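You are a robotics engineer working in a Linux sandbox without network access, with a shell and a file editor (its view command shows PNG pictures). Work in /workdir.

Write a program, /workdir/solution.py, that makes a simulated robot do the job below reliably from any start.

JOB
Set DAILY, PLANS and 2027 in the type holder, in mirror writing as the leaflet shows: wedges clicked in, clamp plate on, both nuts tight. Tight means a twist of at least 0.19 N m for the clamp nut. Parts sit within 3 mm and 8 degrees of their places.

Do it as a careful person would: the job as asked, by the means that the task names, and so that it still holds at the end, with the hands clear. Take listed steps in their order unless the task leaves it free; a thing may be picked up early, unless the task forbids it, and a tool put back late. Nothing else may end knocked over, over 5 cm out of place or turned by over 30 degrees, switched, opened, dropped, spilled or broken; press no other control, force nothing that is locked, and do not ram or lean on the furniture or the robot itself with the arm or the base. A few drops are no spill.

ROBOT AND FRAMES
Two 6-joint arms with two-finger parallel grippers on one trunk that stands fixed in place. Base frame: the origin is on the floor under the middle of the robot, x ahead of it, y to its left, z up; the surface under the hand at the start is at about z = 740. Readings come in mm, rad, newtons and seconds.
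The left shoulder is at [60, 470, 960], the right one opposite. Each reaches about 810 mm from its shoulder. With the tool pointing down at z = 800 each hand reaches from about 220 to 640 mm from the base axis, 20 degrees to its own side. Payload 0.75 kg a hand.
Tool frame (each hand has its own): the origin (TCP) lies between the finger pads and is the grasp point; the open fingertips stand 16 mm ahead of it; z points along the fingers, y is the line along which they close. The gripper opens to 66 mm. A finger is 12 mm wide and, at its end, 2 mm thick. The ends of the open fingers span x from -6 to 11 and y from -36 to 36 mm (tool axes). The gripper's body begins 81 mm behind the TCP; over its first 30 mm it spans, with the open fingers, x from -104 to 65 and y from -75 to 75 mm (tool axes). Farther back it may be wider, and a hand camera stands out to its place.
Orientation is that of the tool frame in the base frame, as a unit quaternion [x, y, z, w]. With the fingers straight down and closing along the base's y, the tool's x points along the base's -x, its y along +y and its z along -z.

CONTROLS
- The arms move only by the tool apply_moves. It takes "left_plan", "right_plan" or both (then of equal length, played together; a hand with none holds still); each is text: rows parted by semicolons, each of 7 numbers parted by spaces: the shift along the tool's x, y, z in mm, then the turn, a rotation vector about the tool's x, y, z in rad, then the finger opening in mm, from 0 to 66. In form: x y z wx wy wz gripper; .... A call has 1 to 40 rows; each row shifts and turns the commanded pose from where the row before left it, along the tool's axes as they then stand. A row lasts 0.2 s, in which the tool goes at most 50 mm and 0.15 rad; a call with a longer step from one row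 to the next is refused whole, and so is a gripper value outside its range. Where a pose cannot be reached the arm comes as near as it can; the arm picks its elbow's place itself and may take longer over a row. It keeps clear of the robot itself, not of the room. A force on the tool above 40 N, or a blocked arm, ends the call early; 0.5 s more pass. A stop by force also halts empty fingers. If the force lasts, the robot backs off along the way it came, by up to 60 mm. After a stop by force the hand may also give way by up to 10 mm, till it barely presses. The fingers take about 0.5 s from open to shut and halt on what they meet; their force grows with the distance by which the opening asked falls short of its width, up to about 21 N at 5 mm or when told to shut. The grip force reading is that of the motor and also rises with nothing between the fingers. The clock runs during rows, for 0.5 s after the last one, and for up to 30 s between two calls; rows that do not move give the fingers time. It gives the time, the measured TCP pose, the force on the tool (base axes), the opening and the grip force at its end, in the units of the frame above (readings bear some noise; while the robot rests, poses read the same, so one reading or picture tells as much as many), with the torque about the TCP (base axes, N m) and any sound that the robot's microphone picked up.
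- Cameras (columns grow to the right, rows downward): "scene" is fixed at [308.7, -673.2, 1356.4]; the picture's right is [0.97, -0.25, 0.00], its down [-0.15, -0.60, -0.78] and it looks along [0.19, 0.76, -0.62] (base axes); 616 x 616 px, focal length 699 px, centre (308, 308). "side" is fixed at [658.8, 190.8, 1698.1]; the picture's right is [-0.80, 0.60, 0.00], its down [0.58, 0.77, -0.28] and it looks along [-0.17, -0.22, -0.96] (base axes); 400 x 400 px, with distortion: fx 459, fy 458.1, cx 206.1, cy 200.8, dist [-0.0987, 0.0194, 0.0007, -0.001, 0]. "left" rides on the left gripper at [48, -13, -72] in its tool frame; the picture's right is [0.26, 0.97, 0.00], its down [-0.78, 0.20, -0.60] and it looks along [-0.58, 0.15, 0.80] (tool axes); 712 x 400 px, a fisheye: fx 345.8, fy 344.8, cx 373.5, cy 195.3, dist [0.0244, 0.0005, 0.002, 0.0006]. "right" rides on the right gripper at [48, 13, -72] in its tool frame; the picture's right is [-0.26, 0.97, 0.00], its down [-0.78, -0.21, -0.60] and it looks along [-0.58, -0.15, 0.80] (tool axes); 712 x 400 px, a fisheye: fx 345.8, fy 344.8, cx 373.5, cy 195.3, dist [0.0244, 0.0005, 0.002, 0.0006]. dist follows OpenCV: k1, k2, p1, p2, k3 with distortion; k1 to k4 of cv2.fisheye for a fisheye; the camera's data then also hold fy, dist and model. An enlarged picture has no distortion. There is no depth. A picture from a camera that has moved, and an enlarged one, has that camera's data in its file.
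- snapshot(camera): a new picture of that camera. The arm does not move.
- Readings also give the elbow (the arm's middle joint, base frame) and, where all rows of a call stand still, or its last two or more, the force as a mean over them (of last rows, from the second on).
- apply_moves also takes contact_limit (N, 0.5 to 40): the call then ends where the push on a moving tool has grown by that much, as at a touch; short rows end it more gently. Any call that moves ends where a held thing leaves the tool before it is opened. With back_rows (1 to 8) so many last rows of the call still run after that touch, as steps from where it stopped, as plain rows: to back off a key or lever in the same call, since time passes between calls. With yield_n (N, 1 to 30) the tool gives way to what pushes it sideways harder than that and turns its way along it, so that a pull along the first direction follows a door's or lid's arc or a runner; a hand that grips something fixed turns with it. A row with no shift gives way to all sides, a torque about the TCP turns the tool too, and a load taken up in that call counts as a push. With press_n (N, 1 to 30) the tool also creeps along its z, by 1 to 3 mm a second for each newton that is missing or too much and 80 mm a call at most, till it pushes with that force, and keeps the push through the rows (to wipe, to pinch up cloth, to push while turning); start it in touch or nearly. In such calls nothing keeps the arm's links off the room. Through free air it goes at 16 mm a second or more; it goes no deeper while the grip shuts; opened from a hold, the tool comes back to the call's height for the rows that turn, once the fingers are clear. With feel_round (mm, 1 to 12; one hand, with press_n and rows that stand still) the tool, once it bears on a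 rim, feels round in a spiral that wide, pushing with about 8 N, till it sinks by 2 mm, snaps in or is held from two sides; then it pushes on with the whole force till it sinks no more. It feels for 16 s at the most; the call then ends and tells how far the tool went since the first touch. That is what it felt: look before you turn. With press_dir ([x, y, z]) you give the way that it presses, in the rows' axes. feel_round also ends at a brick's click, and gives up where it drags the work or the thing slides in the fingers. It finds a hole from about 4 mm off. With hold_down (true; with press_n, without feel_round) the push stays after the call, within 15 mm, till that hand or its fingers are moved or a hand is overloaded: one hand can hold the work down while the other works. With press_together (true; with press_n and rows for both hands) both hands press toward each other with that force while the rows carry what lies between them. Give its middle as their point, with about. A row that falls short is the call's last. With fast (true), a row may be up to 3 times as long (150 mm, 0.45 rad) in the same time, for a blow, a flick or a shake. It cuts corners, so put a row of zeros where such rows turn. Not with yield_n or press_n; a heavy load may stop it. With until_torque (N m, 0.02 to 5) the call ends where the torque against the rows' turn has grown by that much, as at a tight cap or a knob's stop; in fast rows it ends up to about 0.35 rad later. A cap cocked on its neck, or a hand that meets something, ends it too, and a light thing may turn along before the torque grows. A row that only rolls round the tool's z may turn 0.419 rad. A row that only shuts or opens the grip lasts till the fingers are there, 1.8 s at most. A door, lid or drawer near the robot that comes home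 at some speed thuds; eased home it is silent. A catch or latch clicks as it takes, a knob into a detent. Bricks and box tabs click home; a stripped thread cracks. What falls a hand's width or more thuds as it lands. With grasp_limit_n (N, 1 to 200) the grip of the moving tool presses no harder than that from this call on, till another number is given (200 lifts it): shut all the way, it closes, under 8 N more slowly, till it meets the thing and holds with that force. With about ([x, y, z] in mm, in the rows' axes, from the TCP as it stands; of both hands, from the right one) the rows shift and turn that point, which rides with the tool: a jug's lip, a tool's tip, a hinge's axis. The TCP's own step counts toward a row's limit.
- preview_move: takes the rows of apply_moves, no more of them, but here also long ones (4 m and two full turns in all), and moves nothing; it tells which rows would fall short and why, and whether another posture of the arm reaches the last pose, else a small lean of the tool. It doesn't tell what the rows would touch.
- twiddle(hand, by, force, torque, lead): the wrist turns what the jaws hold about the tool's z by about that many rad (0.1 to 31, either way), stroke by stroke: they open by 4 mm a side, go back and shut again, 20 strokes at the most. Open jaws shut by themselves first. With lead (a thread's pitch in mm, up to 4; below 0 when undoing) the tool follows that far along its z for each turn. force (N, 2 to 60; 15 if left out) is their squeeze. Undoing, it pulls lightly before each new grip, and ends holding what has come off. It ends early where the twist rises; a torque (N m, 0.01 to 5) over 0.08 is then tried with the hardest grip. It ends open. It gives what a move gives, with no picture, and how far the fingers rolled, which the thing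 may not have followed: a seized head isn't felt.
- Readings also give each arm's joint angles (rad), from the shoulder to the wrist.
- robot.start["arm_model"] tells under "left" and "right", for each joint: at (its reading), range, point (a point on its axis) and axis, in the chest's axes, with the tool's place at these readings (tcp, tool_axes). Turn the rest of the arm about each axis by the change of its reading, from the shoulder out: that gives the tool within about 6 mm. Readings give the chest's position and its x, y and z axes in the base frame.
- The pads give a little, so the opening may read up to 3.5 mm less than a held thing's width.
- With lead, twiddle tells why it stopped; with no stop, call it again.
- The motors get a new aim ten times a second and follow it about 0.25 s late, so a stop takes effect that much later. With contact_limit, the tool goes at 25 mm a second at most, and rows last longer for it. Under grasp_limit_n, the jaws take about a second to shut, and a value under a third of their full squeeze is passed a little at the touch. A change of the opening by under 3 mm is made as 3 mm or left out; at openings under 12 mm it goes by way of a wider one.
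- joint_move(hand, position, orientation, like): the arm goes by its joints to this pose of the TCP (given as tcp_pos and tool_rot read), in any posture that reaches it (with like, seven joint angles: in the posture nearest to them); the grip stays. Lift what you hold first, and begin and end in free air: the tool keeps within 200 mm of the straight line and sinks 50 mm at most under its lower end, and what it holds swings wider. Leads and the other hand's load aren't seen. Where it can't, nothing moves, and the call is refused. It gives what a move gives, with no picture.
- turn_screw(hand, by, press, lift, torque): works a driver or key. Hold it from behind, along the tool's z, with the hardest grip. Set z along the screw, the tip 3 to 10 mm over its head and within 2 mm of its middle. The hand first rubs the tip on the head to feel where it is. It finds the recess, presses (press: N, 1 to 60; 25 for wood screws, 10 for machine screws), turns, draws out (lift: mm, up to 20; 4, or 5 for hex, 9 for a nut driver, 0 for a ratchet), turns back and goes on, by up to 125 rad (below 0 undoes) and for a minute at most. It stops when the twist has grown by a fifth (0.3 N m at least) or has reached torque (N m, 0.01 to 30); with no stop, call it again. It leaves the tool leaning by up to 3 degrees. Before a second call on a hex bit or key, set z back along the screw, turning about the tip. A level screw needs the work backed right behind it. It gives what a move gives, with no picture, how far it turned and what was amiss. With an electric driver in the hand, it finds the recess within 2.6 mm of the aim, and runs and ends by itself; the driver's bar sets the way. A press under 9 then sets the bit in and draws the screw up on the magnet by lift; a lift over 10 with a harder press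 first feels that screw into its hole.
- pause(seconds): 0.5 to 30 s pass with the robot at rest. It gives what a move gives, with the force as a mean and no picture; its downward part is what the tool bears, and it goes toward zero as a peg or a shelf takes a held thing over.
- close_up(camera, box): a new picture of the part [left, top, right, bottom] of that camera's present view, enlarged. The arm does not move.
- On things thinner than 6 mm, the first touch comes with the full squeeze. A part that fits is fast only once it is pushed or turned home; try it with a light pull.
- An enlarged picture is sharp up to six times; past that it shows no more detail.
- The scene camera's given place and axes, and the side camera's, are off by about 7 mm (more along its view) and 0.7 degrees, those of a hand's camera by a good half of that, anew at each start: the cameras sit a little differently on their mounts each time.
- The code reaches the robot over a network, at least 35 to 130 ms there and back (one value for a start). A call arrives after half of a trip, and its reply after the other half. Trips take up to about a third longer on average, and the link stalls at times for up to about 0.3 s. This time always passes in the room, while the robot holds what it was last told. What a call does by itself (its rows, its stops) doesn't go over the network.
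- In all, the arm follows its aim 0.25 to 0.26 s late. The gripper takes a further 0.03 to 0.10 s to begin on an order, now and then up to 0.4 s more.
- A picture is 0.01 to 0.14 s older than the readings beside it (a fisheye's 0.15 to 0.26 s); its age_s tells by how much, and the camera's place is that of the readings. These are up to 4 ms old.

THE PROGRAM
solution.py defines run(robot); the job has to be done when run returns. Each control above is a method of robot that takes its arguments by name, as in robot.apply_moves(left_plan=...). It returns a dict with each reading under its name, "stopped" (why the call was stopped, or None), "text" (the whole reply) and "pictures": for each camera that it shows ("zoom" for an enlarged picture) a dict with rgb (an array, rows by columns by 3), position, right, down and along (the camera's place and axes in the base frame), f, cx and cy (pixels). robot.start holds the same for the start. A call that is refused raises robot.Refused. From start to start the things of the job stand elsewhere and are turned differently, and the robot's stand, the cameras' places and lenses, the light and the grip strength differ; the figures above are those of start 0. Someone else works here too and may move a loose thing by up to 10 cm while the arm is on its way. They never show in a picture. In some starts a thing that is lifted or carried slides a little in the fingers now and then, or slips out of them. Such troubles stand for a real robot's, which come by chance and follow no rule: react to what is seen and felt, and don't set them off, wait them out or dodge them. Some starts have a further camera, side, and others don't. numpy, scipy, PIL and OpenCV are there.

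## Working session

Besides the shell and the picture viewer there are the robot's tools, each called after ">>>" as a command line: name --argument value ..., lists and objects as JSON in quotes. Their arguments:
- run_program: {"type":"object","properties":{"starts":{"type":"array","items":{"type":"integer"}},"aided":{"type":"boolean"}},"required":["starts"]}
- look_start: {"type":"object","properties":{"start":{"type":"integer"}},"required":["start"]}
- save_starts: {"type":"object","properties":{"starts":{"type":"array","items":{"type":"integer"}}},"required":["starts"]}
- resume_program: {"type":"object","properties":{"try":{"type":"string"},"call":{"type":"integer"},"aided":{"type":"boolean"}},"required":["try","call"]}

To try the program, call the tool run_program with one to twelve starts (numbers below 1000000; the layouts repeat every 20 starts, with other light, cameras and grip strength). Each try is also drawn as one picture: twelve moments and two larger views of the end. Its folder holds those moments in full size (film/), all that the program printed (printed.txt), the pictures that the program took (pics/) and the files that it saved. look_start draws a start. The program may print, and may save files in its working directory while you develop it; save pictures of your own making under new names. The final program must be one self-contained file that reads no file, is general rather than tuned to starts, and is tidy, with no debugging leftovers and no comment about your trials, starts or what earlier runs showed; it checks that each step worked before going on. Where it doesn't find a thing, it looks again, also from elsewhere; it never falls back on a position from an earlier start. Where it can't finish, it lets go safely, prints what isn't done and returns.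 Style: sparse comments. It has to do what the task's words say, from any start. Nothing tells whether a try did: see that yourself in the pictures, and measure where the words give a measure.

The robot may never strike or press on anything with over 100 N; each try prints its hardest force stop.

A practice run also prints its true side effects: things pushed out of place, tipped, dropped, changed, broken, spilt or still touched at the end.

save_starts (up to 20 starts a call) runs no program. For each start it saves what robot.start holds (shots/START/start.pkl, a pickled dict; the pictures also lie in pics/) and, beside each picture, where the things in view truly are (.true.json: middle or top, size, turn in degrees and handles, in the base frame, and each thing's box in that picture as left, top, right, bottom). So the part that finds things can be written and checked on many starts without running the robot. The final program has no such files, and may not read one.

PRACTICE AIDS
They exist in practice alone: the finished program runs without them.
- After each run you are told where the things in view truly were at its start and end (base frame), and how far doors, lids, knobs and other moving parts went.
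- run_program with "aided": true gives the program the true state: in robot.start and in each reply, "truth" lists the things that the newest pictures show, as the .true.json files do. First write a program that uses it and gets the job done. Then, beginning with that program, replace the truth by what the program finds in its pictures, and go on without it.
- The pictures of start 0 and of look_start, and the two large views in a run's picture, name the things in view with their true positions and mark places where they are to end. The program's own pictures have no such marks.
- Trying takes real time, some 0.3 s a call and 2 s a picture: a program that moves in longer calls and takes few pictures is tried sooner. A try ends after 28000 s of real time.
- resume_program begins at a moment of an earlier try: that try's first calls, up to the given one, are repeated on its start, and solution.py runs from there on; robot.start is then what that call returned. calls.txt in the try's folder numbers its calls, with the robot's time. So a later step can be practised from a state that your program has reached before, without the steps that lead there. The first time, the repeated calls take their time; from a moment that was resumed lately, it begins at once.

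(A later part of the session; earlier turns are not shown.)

View /tmp/all.png

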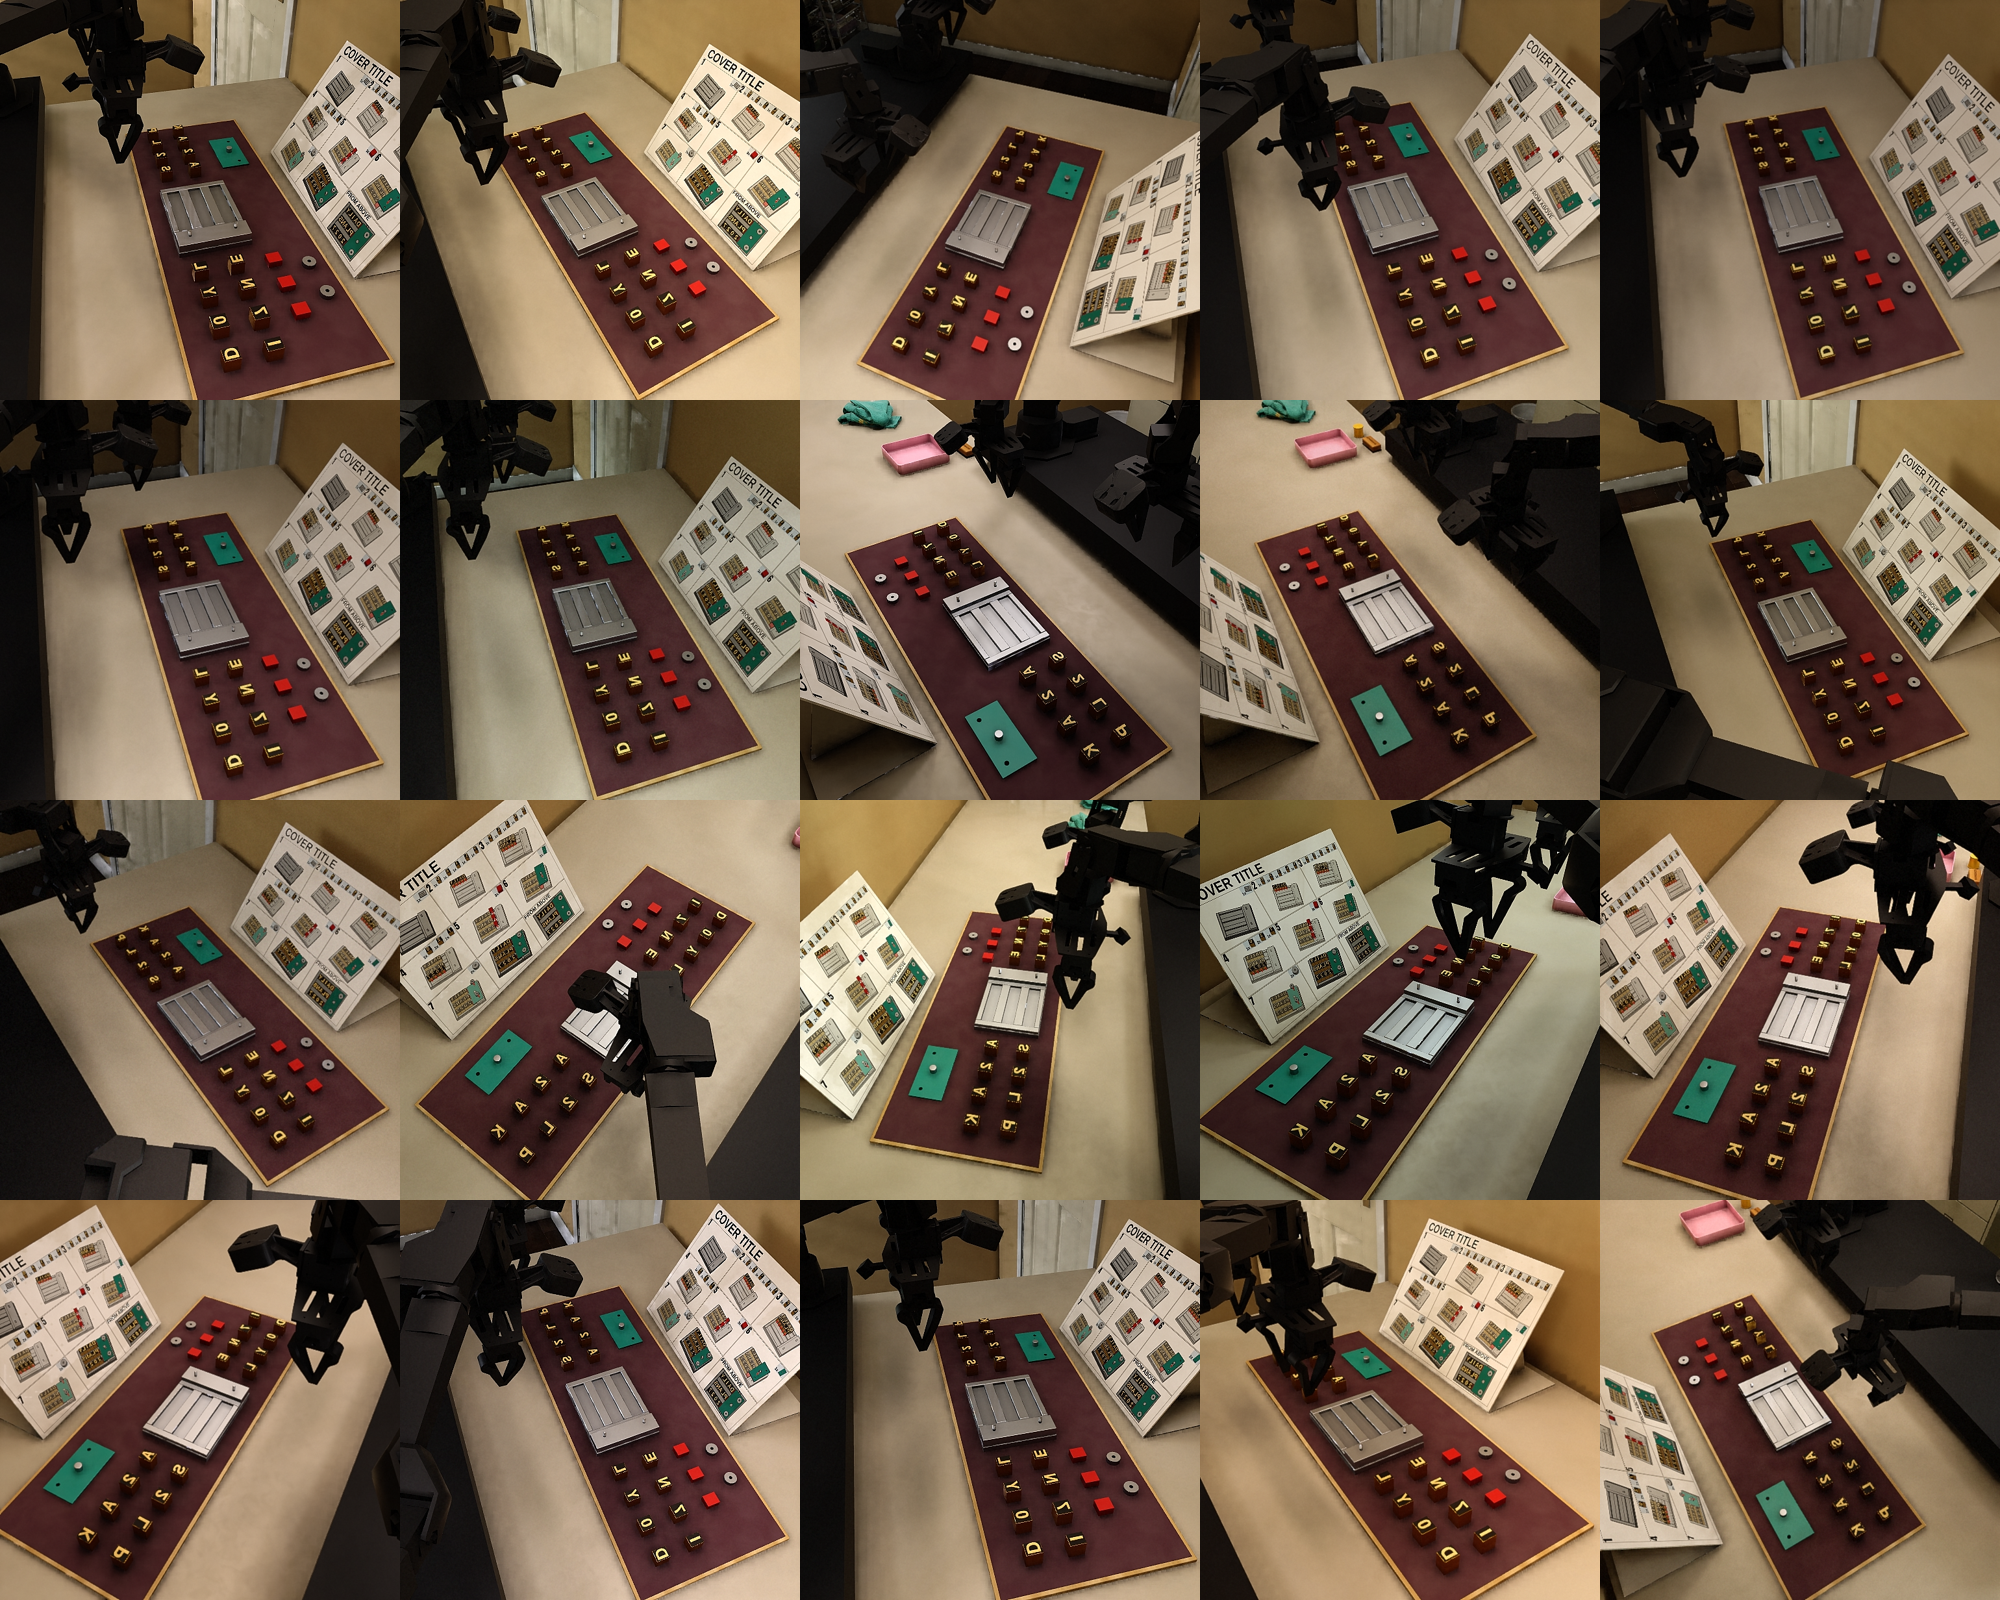

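View /tmp/s0.png

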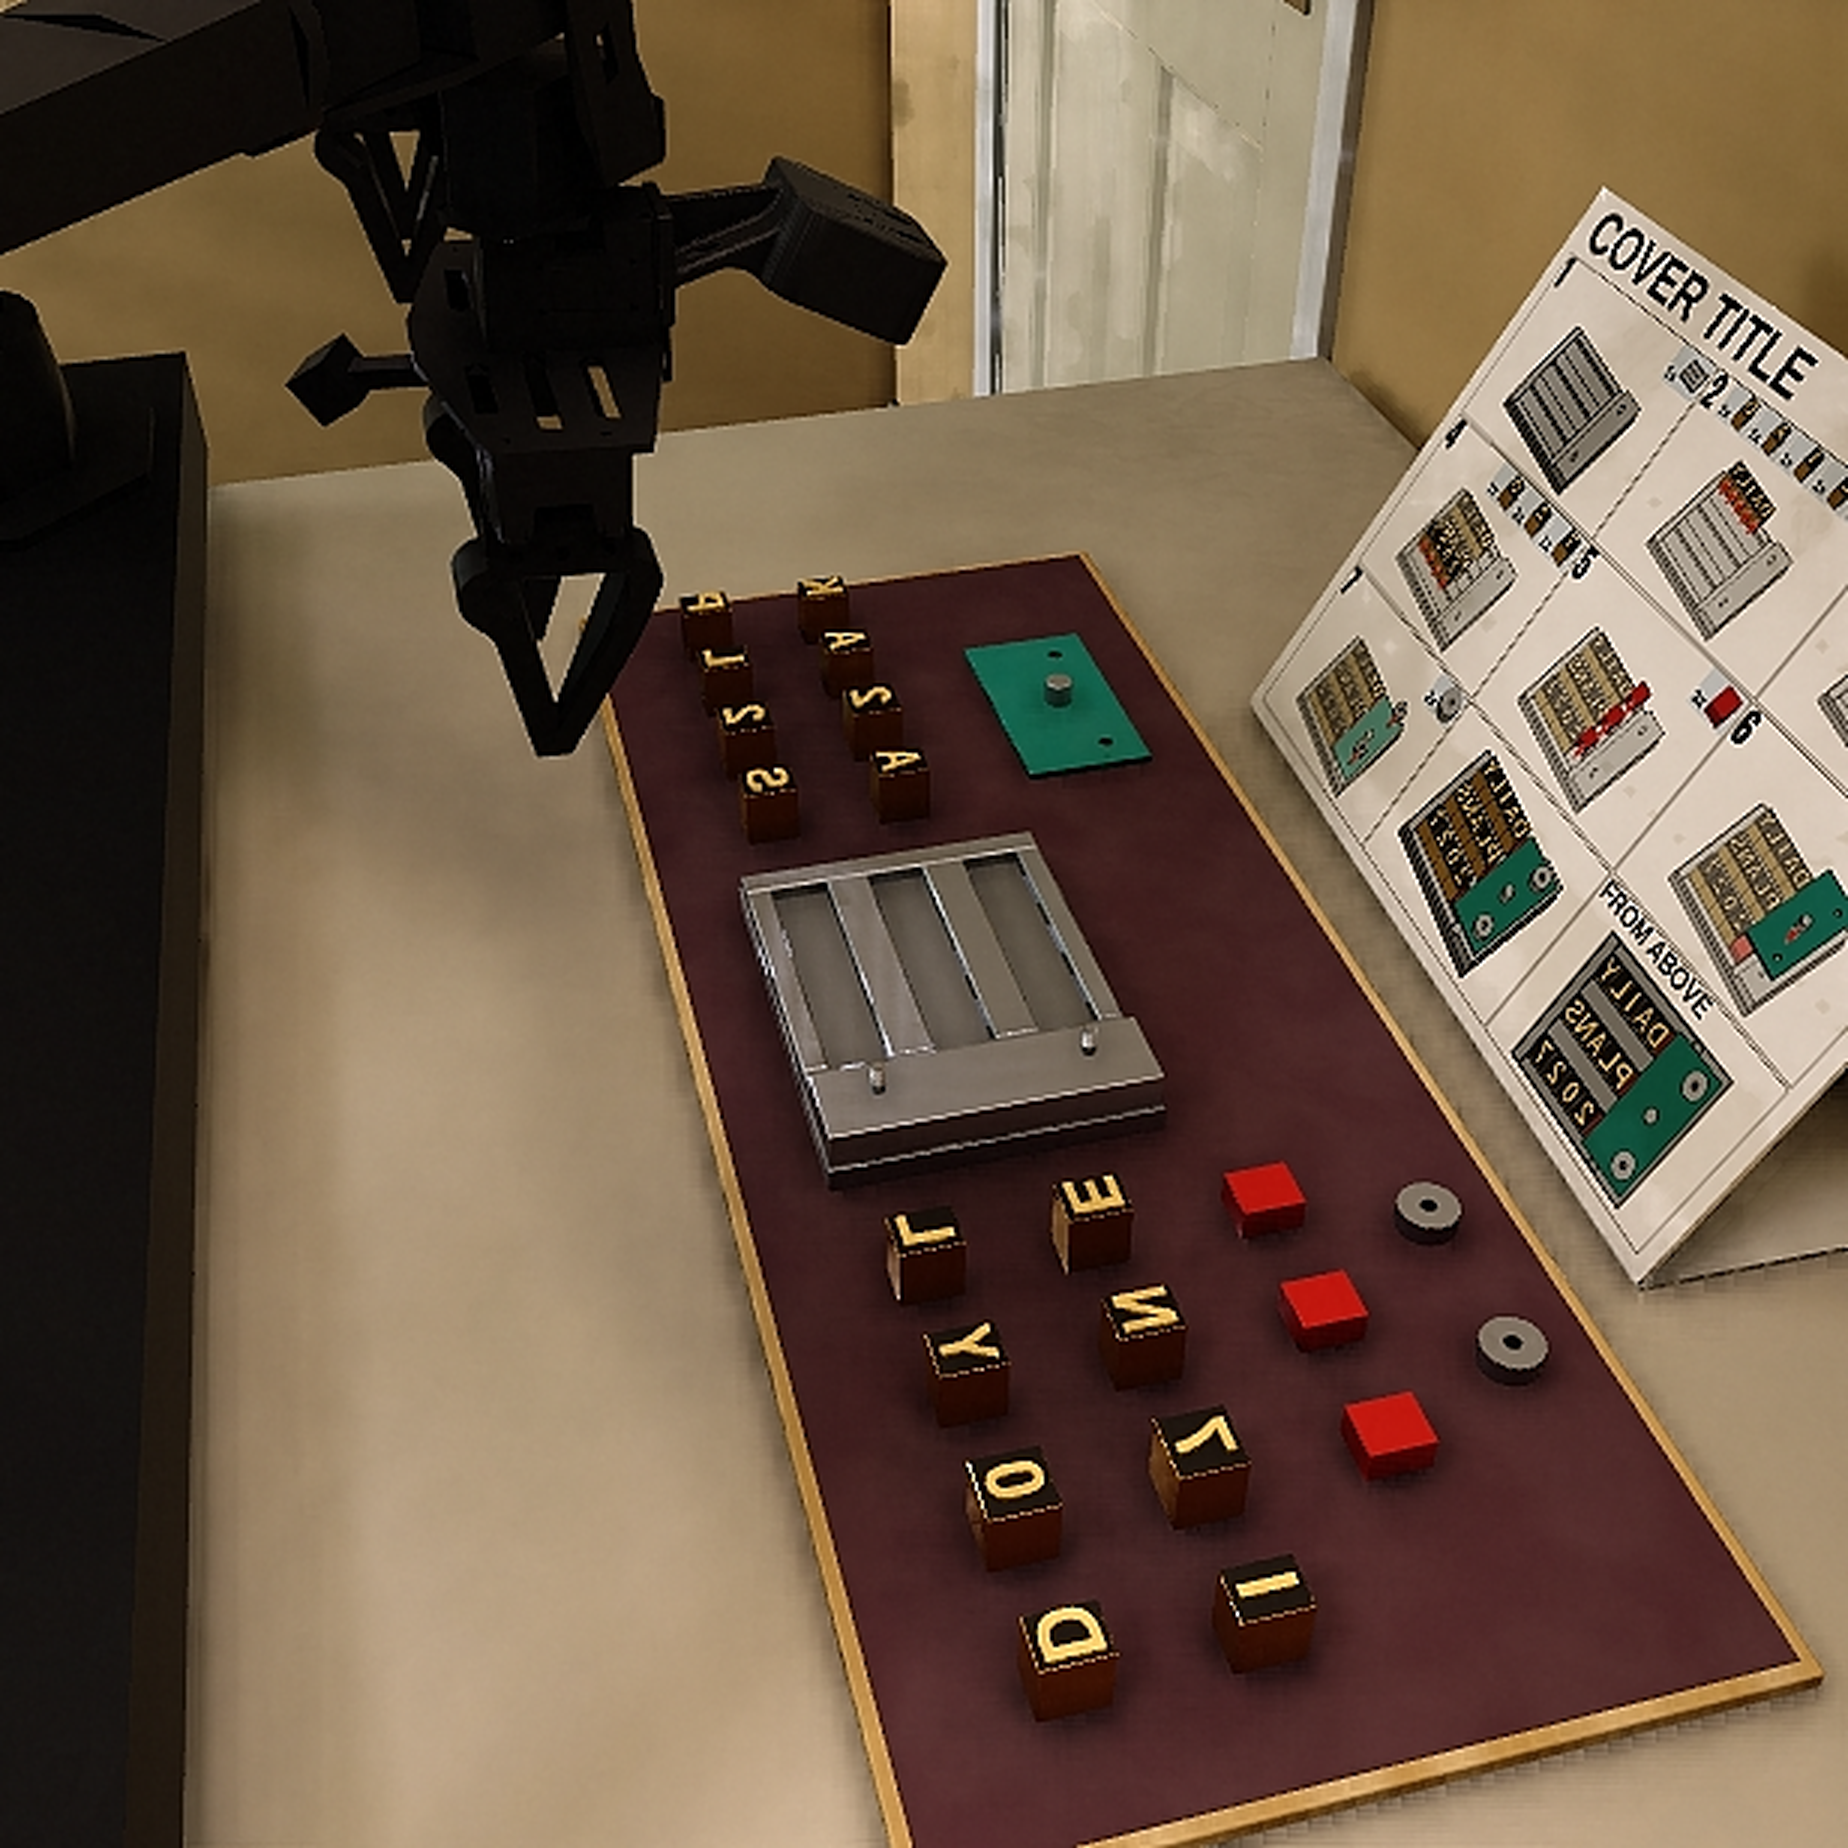

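```bash
cd /workdir; cat > solution.py <<'EOF'
import numpy as np, pickle, json
from PIL import Image
def proj(p, X):
    d=np.asarray(X,float)-p['position']
    z=d@p['along']
    return np.array([p['cx']+p['f']*(d@p['right'])/z, p['cy']+p['f']*(d@p['down'])/z])
def run(robot):
    print(json.dumps(robot.start.get('truth'),indent=0)[:200])
    print([m for m in dir(robot) if not m.startswith('_')])
    p=robot.start['pictures']['scene']
    def cu(name,X,r):
        c=proj(p,X)
        box=[int(max(0,c[0]-r)),int(max(0,c[1]-r)),int(min(616,c[0]+r)),int(min(616,c[1]+r))]
        o=robot.close_up(camera='scene',box=box)
        z=o['pictures']['zoom']
        print(name,box,{k:v for k,v in z.items() if k!='rgb'},z['rgb'].shape, o['text'][:300])
        Image.fromarray(z['rgb']).save(name+'.png')
    cu('holder',[485,0,770],80)
    cu('wedge',[600,-210,755],60)
    cu('plate',[606,220,755],60)
    for i,(y,z) in enumerate([(90,930),(-60,930),(90,820),(-60,820)]):
        cu('leaf%d'%i,[720+(z-740)*0.55,y,z],75)
EOF
```

```text
(no output)
```

>>> run_program --starts '[13]' --aided true

```text
start 13: the program ran to its end; ended at 2 s after 7 calls; force stops 0; side effects: none; picture: runs/002_start13/film.png
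truly, at the start (base frame, mm): type holder middle [475.0, -5.0, 769.0], turned -89.0 degrees; letter y block middle [433.0, -214.0, 764.0], turned -89.0 degrees; letter l block middle [427.0, 260.0, 764.0], turned -89.0 degrees; letter i block middle [499.0, -329.0, 764.0], turned -89.0 degrees; letter a block middle [494.0, 145.0, 764.0], turned -89.0 degrees; letter d block middle [434.0, -330.0, 764.0], turned -89.0 degrees; letter s block middle [429.0, 144.0, 764.0], turned -89.0 degrees; letter n block middle [498.0, -213.0, 764.0], turned -89.0 degrees; letter a block middle [492.0, 261.0, 764.0], turned -89.0 degrees; letter l block middle [432.0, -156.0, 764.0], turned -89.0 degrees; letter p block middle [426.0, 318.0, 764.0], turned -89.0 degrees; figure seven block middle [499.0, -271.0, 764.0], turned -89.0 degrees; figure two block middle [493.0, 203.0, 764.0], turned -89.0 degrees; figure zero block middle [434.0, -272.0, 764.0], turned -89.0 degrees; figure two block middle [428.0, 202.0, 764.0], turned -89.0 degrees; clamp plate middle [594.0, 216.0, 757.0], turned 1.0 degrees
truly, at the end (base frame, mm): type holder middle [475.0, -5.0, 769.0], turned -89.0 degrees; letter y block middle [433.0, -214.0, 764.0], turned -89.0 degrees; letter l block middle [427.0, 260.0, 764.0], turned -89.0 degrees; letter i block middle [499.0, -329.0, 764.0], turned -89.0 degrees; letter a block middle [494.0, 145.0, 764.0], turned -89.0 degrees; letter d block middle [434.0, -330.0, 764.0], turned -89.0 degrees; letter s block middle [429.0, 144.0, 764.0], turned -89.0 degrees; letter n block middle [498.0, -213.0, 764.0], turned -89.0 degrees; letter a block middle [492.0, 261.0, 764.0], turned -89.0 degrees; letter l block middle [432.0, -156.0, 764.0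], turned -89.0 degrees; letter p block middle [426.0, 318.0, 764.0], turned -89.0 degrees; figure seven block middle [499.0, -271.0, 764.0], turned -89.0 degrees; figure two block middle [493.0, 203.0, 764.0], turned -89.0 degrees; figure zero block middle [434.0, -272.0, 764.0], turned -89.0 degrees; figure two block middle [428.0, 202.0, 764.0], turned -89.0 degrees; clamp plate middle [594.0, 216.0, 757.0], turned 1.0 degrees
[
{
"name": "type holder",
"centre": [
475.0,
-5.0,
769.0
],
"size": [
190.0,
140.0,
41.0
],
"yaw": -89.0,
"tilt": 0,
"foot_top_z": [
749.0,
790.0
]
},
{
"name": "letter y block",
"centre": [
433.0,
-
['Refused', 'start']
holder [242, 258, 402, 418] {'position': array([ 133.1,  624.4, 1328.5]), 'right': array([-0.8584, -0.5129,  0.    ]), 'down': array([-0.2984,  0.4994, -0.8134]), 'along': array([ 0.4172, -0.6982, -0.5817]), 'f': 2819.6, 'cx': 254.1, 'cy': 192.5, 'age_s': 0.066} (616, 616, 3) 3.85 times; it has an f, cx and cy of its own
wedge [265, 188, 385, 308] {'position': array([ 133.1,  624.4, 1328.5]), 'right': array([-0.8584, -0.5129,  0.    ]), 'down': array([-0.2984,  0.4994, -0.8134]), 'along': array([ 0.4172, -0.6982, -0.5817]), 'f': 3759.5, 'cx': 220.7, 'cy': 616.0, 'age_s': 0.079} (616, 616, 3) 5.13 times; it has an f, cx and cy of its own
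plate [69, 359, 189, 479] {'position': array([ 133.1,  624.4, 1328.5]), 'right': array([-0.8584, -0.5129,  0.    ]), 'down': array([-0.2984,  0.4994, -0.8134]), 'along': array([ 0.4172, -0.6982, -0.5817]), 'f': 3759.5, 'cx': 1226.9, 'cy': -261.8, 'age_s': 0.052} (616, 616, 3) 5.13 times; it has an f, cx and cy of its own
leaf0 [0, 110, 121, 260] {'position': array([ 133.1,  624.4, 1328.5]), 'right': array([-0.8584, -0.5129,  0.    ]), 'down': array([-0.2984,  0.4994, -0.8134]), 'along': array([ 0.4172, -0.6982, -0.5817]), 'f': 3007.6, 'cx': 1264.9, 'cy': 813.1, 'age_s': 0.102} (616, 616, 3) 4.11 times; it has an f, cx and cy of its own
leaf1 [55, 68, 205, 218] {'position': array([ 133.1,  624.4, 1328.5]), 'right': array([-0.8584, -0.5129,  0.    ]), 'down': array([-0.2984,  0.4994, -0.8134]), 'along': array([ 0.4172, -0.6982, -0.5817]), 'f': 3007.6, 'cx': 1039.0, 'cy': 985.6, 'age_s': 0.055} (616, 616, 3) 4.11 times; it has an f, cx and cy of its own
leaf2 [22, 200, 172, 350] {'position': array([ 133.1,  624.4, 1328.5]), 'right': array([-0.8584, -0.5129,  0.    ]), 'down': array([-0.2984,  0.4994, -0.8134]), 'along': array([ 0.4172, -0.6982, -0.5817]), 'f': 3007.6, 'cx': 1174.5, 'cy': 443.5, 'age_s': 0.075} (616, 616, 3) 4.11 times; it has an f, cx and cy of its own
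leaf3 [98, 150, 248, 300] {'position': array([ 133.1,  624.4, 1328.5]), 'right': array([-0.8584, -0.5129,  0.    ]), 'down': array([-0.2984,  0.4994, -0.8134]), 'along': array([ 0.4172, -0.6982, -0.5817]), 'f': 3007.6, 'cx': 862.4, 'cy': 648.9, 'age_s': 0.085} (616, 616, 3) 4.11 times; it has an f, cx and cy of its own
```

```bash
cd /workdir; ls -R runs/002_start13 | head -50; cat runs/002_start13/calls.txt; python3 -c "
from PIL import Image
d='/workdir/runs/002_start13/'
W=Image.new('RGB',(1232,1232))
for i in range(4): W.paste(Image.open(d+f'leaf{i}.png'),(i%2*616,i//2*616))
W.save('/tmp/a.png')
W=Image.new('RGB',(1848,616))
for i,n in enumerate(['holder','wedge','plate']): W.paste(Image.open(d+n+'.png'),(i*616,0))
W.save('/tmp/b.png')
"
```

```text
runs/002_start13:
calls.txt
film
film.png
holder.png
leaf0.png
leaf1.png
leaf2.png
leaf3.png
pics
plate.png
printed.txt
solution.py
wedge.png

runs/002_start13/film:
00_0s.png
01_0s.png
02_0s.png
03_0s.png
04_0s.png
05_0s.png
06_2s.png
07_2s.png
08_2s.png
09_2s.png
10_2s.png
11_2s.png

runs/002_start13/pics:
000_left.json
000_left.png
000_right.json
000_right.png
000_scene.json
000_scene.png
000_side.json
000_side.png
001_zoom.json
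001_zoom.png
002_zoom.json
002_zoom.png
003_zoom.json
003_zoom.png
004_zoom.json
004_zoom.png
005_zoom.json
005_zoom.png
006_zoom.json
006_zoom.png
1 0.1 s close_up
2 0.3 s close_up
3 0.6 s close_up
4 0.8 s close_up
5 1.1 s close_up
6 1.3 s close_up
7 1.5 s close_up
```

View /tmp/a.png

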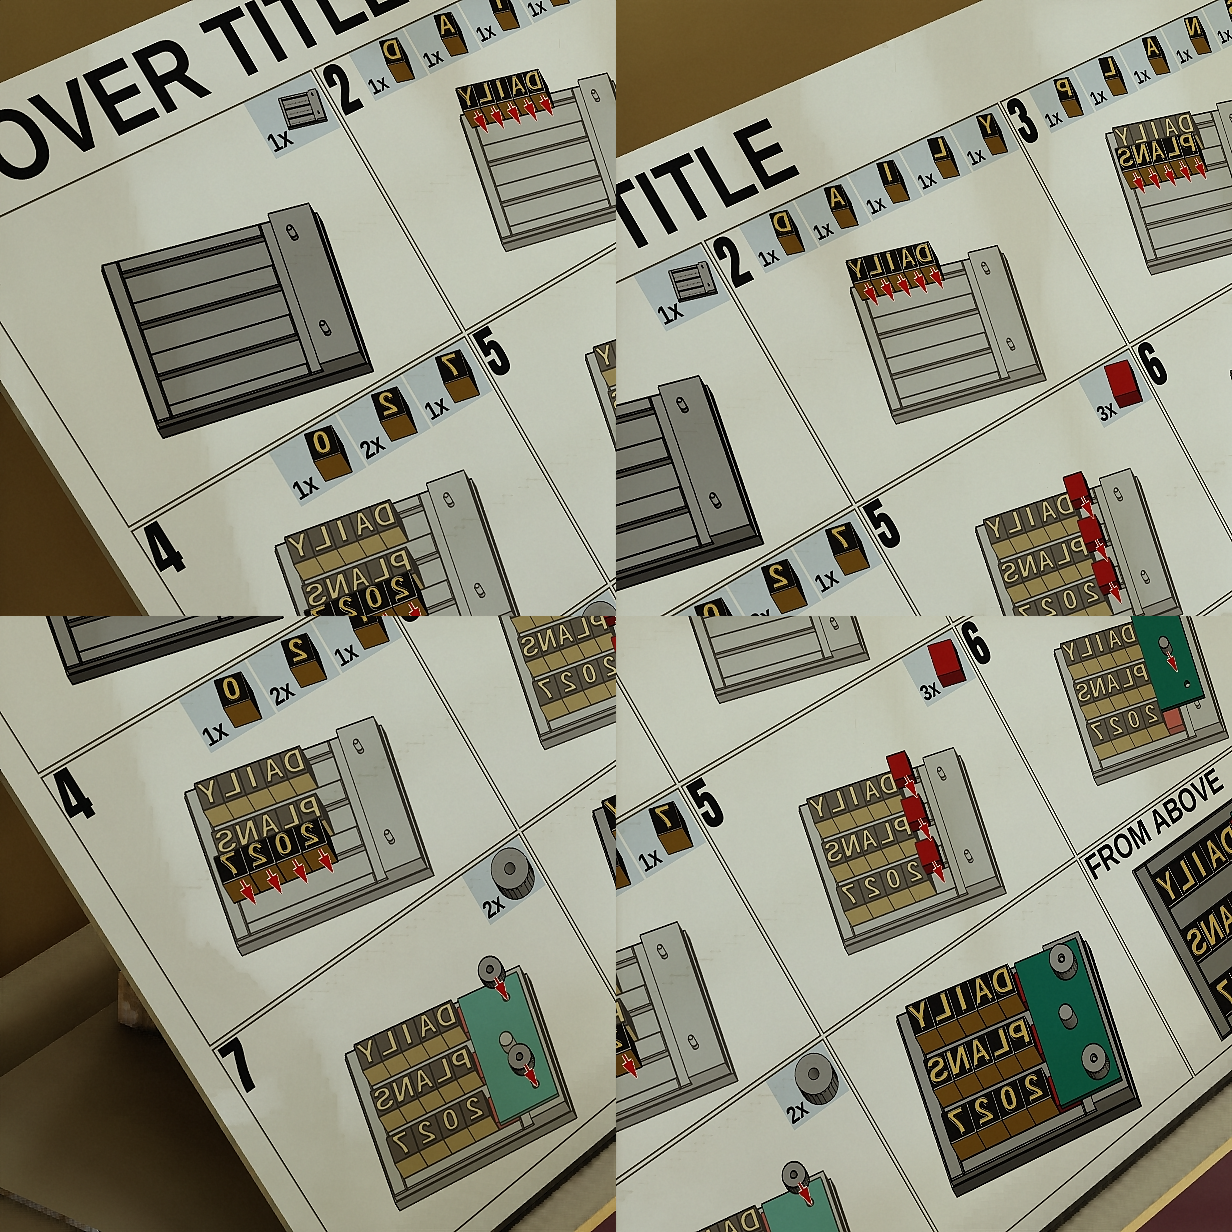

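View /tmp/b.png

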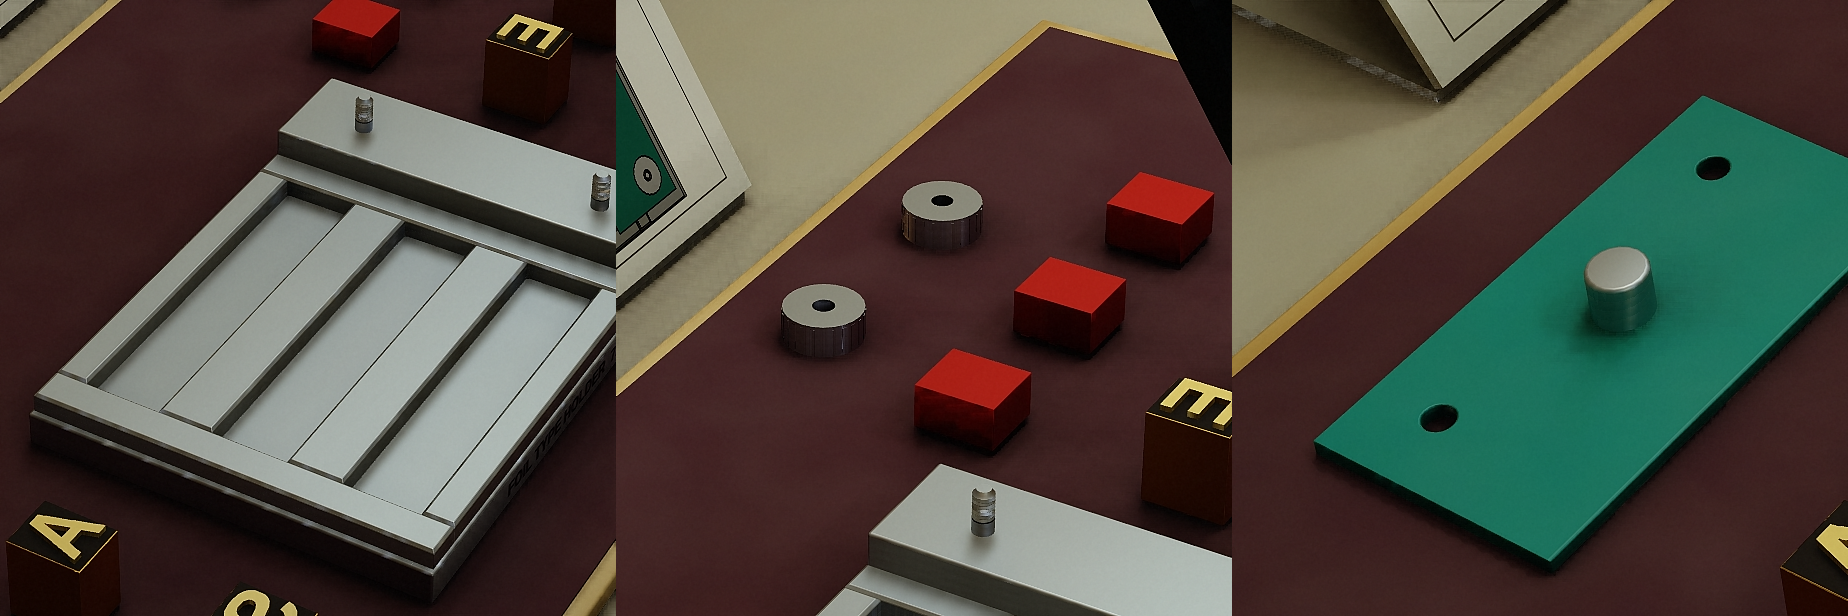

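```bash
mkdir -p /workdir/dev; cd /workdir
cat > dev/lib0.py <<'EOF'
import numpy as np, pickle, json, time
from PIL import Image
from scipy.spatial.transform import Rotation as Rot
def down(yaw):
    return Rot.from_euler('z',yaw,degrees=True).as_matrix()@np.diag([-1.,1,-1])
class Arm:
    def __init__(s,robot,side):
        s.r=robot; s.side=side; s.last=robot.start
        s.p=np.array(robot.start[side+'_tcp_pos'],float); s.R=Rot.from_quat(robot.start[side+'_tool_rot']).as_matrix(); s.g=66
    def pos(s): return np.array(s.last[s.side+'_tcp_pos'],float)
    def rot(s): return Rot.from_quat(s.last[s.side+'_tool_rot']).as_matrix()
    def go(s,p,R=None,g=None,step=40,still=0,**kw):
        R=s.R if R is None else R; g=s.g if g is None else g
        p=np.array(p,float); w=Rot.from_matrix(s.R.T@R).as_rotvec()
        n=int(max(1,np.ceil(np.linalg.norm(p-s.p)/step),np.ceil(np.linalg.norm(w)/0.14)))
        rows=[];Rk=s.R
        for i in range(n):
            d=Rk.T@(p-s.p)/n
            rows.append(' '.join('%.4f'%v for v in [*d,*(w/n),g])); Rk=Rk@Rot.from_rotvec(w/n).as_matrix()
        rows+=['0 0 0 0 0 0 %.1f'%g]*still
        t=time.time()
        s.last=s.r.apply_moves(**{s.side+'_plan':'; '.join(rows)},**kw)
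        s.p,s.R,s.g=p,R,g
        print('go',np.round(p,1),'err',np.round(s.pos()-p,1),np.round(np.degrees(Rot.from_matrix(s.rot()@R.T).as_rotvec()),2),'F',s.last[s.side+'_contact_force'],s.last['stopped'],'t',s.last['t'],'real %.1f'%(time.time()-t))
        return s.last
EOF
cat dev/lib0.py > solution.py; cat >> solution.py <<'EOF'
def run(robot):
    L=Arm(robot,'left'); A=Arm(robot,'right')
    o=L.go([350,420,1000],down(0))
    print(o['text']); print(list(o), list(o['pictures']))
    o=A.go([485,-60,880],down(90))
    print(o['text'])
    t=time.time(); o=robot.snapshot(camera='right'); print(time.time()-t, o['text'], list(o))
    t=time.time(); o=robot.close_up(camera='right',box=[200,20,560,380]); print(time.time()-t,o['text'],{k:v for k,v in o['pictures']['zoom'].items() if k!='rgb'},o['pictures']['zoom']['rgb'].shape)
    t=time.time(); o=robot.close_up(camera='right',box=[100,20,612,300]); print(time.time()-t,o['text'],{k:v for k,v in o['pictures']['zoom'].items() if k!='rgb'},o['pictures']['zoom']['rgb'].shape)
    for i in range(8): A.go(A.p+[1,0,0])
    for i in range(8): A.go(A.p+[-1,0,0])
    for i in range(8): A.go(A.p+[0,1,0])
    for i in range(8): A.go(A.p+[0,-1,0])
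    for i in range(8): A.go(A.p+[0,0,-1])
    for i in range(8): A.go(A.p+[0,0,1])
    A.go([485,0,860],down(-90))
    robot.snapshot(camera='right')
    A.go([485,0,860],down(0),g=25)
    robot.snapshot(camera='right')
    robot.snapshot(camera='scene')
EOF
```

```text
(no output)
```

>>> run_program --starts '[0]' --aided true

```text
start 0: the program ran to its end; ended at 52 s after 58 calls; force stops 0; side effects: none; picture: runs/003_start0/film.png
truly, at the start (base frame, mm): type holder middle [485.0, 0.0, 769.0], turned -90.0 degrees; letter y block middle [440.0, -208.0, 764.0], turned -90.0 degrees; letter l block middle [440.0, 266.0, 764.0], turned -90.0 degrees; letter i block middle [505.0, -324.0, 764.0], turned -90.0 degrees; letter a block middle [505.0, 150.0, 764.0], turned -90.0 degrees; letter d block middle [440.0, -324.0, 764.0], turned -90.0 degrees; letter s block middle [440.0, 150.0, 764.0], turned -90.0 degrees; letter n block middle [505.0, -208.0, 764.0], turned -90.0 degrees; letter a block middle [505.0, 266.0, 764.0], turned -90.0 degrees; letter l block middle [440.0, -150.0, 764.0], turned -90.0 degrees; letter p block middle [440.0, 324.0, 764.0], turned -90.0 degrees; figure seven block middle [505.0, -266.0, 764.0], turned -90.0 degrees; figure two block middle [505.0, 208.0, 764.0], turned -90.0 degrees; figure zero block middle [440.0, -266.0, 764.0], turned -90.0 degrees; figure two block middle [440.0, 208.0, 764.0], turned -90.0 degrees; clamp plate middle [606.0, 220.0, 757.0], turned 0.0 degrees
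truly, at the end (base frame, mm): type holder middle [485.0, 0.0, 769.0], turned -90.0 degrees; letter y block middle [440.0, -208.0, 764.0], turned -90.0 degrees; letter l block middle [440.0, 266.0, 764.0], turned -90.0 degrees; letter i block middle [505.0, -324.0, 764.0], turned -90.0 degrees; letter a block middle [505.0, 150.0, 764.0], turned -90.0 degrees; letter d block middle [440.0, -324.0, 764.0], turned -90.0 degrees; letter s block middle [440.0, 150.0, 764.0], turned -90.0 degrees; letter n block middle [505.0, -208.0, 764.0], turned -90.0 degrees; letter a block middle [505.0, 266.0, 764.0], turned -90.0 degrees; letter l block middle [440.0, -150.0, 764.0], turned -90.0 degrees; letter p block middle [440.0, 324.0, 764.0], turned -90.0 degrees; figure seven block middle [505.0, -266.0, 764.0], turned -90.0 degrees; figure two block middle [505.0, 208.0, 764.0], turned -90.0 degrees; figure zero block middle [440.0, -266.0, 764.0], turned -90.0 degrees; figure two block middle [440.0, 208.0, 764.0], turned -90.0 degrees; clamp plate middle [606.0, 220.0, 757.0], turned 0.0 degrees
go [485. -55. 880.] err [-1.3 -0.6  1.2] [0.08 0.41 0.  ] F [-2.3, -1.1, 1.0] None t 28.6 real 0.6
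go [485. -56. 880.] err [ -3.2  -1.7 -13.2] [-0.57  1.05  0.  ] F [9.8, 9.5, -2.0] None t 29.6 real 0.6
go [485. -57. 880.] err [ -3.3  -0.9 -13.3] [-0.57  1.05  0.  ] F [10.9, 10.9, -0.6] None t 30.4 real 0.5
go [485. -58. 880.] err [ -4.   -0.2 -13.9] [-0.57  1.05  0.  ] F [11.5, 12.1, -1.4] None t 31.3 real 0.6
go [485. -59. 880.] err [ -4.8  -0.2 -13.1] [-0.57  1.05  0.  ] F [12.6, 13.4, -0.6] None t 32.1 real 1.1
go [485. -60. 880.] err [ -5.1   0.4 -13.4] [-0.57  1.05  0.16] F [12.0, 12.8, -0.4] None t 32.9 real 0.5
go [485. -60. 879.] err [ -4.9   0.  -12.3] [-0.57  1.05  0.16] F [11.9, 11.5, -1.3] None t 33.8 real 0.5
go [485. -60. 878.] err [ -4.8  -0.1 -11.2] [-0.57  1.05  0.16] F [6.4, 6.3, -0.7] None t 34.6 real 0.6
go [485. -60. 877.] err [ -4.    0.4 -10. ] [-0.49  0.97  0.08] F [10.2, 9.7, -0.8] None t 35.5 real 0.5
go [485. -60. 876.] err [ -4.9  -0.3 -13.3] [-0.65  1.13  0.16] F [12.8, 13.5, -1.0] None t 36.3 real 0.5
go [485. -60. 875.] err [ -5.1  -0.5 -12.1] [-0.73  1.22  0.16] F [2.7, 2.5, -2.9] None t 37.1 real 0.5
go [485. -60. 874.] err [ -4.9  -0.3 -10.9] [-0.65  1.13  0.16] F [4.3, 4.5, -1.3] None t 38.0 real 1.1
go [485. -60. 873.] err [ -4.7  -0.2 -10. ] [-0.65  1.13  0.16] F [4.3, 5.1, -1.8] None t 38.8 real 0.6
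go [485. -60. 872.] err [-4.6 -0.2 -8.9] [-0.65  1.13  0.16] F [-0.9, 0.7, -1.9] None t 39.6 real 0.5
go [485. -60. 873.] err [-4.6 -0.1 -9.7] [-0.65  1.13  0.16] F [-0.4, -0.4, -1.8] None t 40.5 real 0.5
go [485. -60. 874.] err [ -4.8  -0.2 -10.3] [-0.65  1.13  0.16] F [1.4, 2.2, -1.9] None t 41.4 real 0.6
go [485. -60. 875.] err [-4.5 -0.1 -9.1] [-0.49  0.97  0.16] F [-5.8, -5.0, -2.0] None t 42.3 real 0.7
go [485. -60. 876.] err [-3.7  0.2 -6.8] [-0.32  0.81  0.16] F [-0.9, 1.4, -0.5] None t 43.2 real 1.1
go [485. -60. 877.] err [-3.5  0.4 -3.4] [-0.24  0.73  0.16] F [-3.0, -1.6, -0.2] None t 44.2 real 0.7
go [485. -60. 878.] err [-3.2  0.7 -4.4] [-0.08  0.57  0.16] F [4.5, 5.1, 0.7] None t 45.1 real 0.6
go [485. -60. 879.] err [-3.4  0.3 -5.4] [-0.24  0.73  0.16] F [-1.3, -1.1, -0.9] None t 45.9 real 0.6
go [485. -60. 880.] err [-3.4  0.  -2.6] [-0.08  0.57  0.16] F [-8.7, -7.5, -1.9] None t 46.7 real 0.5
go [485.   0. 860.] err [ -1.  -55.1  17.8] [  0.44   0.   152.52] F [-2.3, -2.5, 1.7] None t 48.4 real 1.3
go [485.   0. 860.] err [ -1.8 -55.3  17.4] [  0.31   0.16 151.98] F [-6.1, -6.4, -0.2] None t 51.5 real 2.1
```

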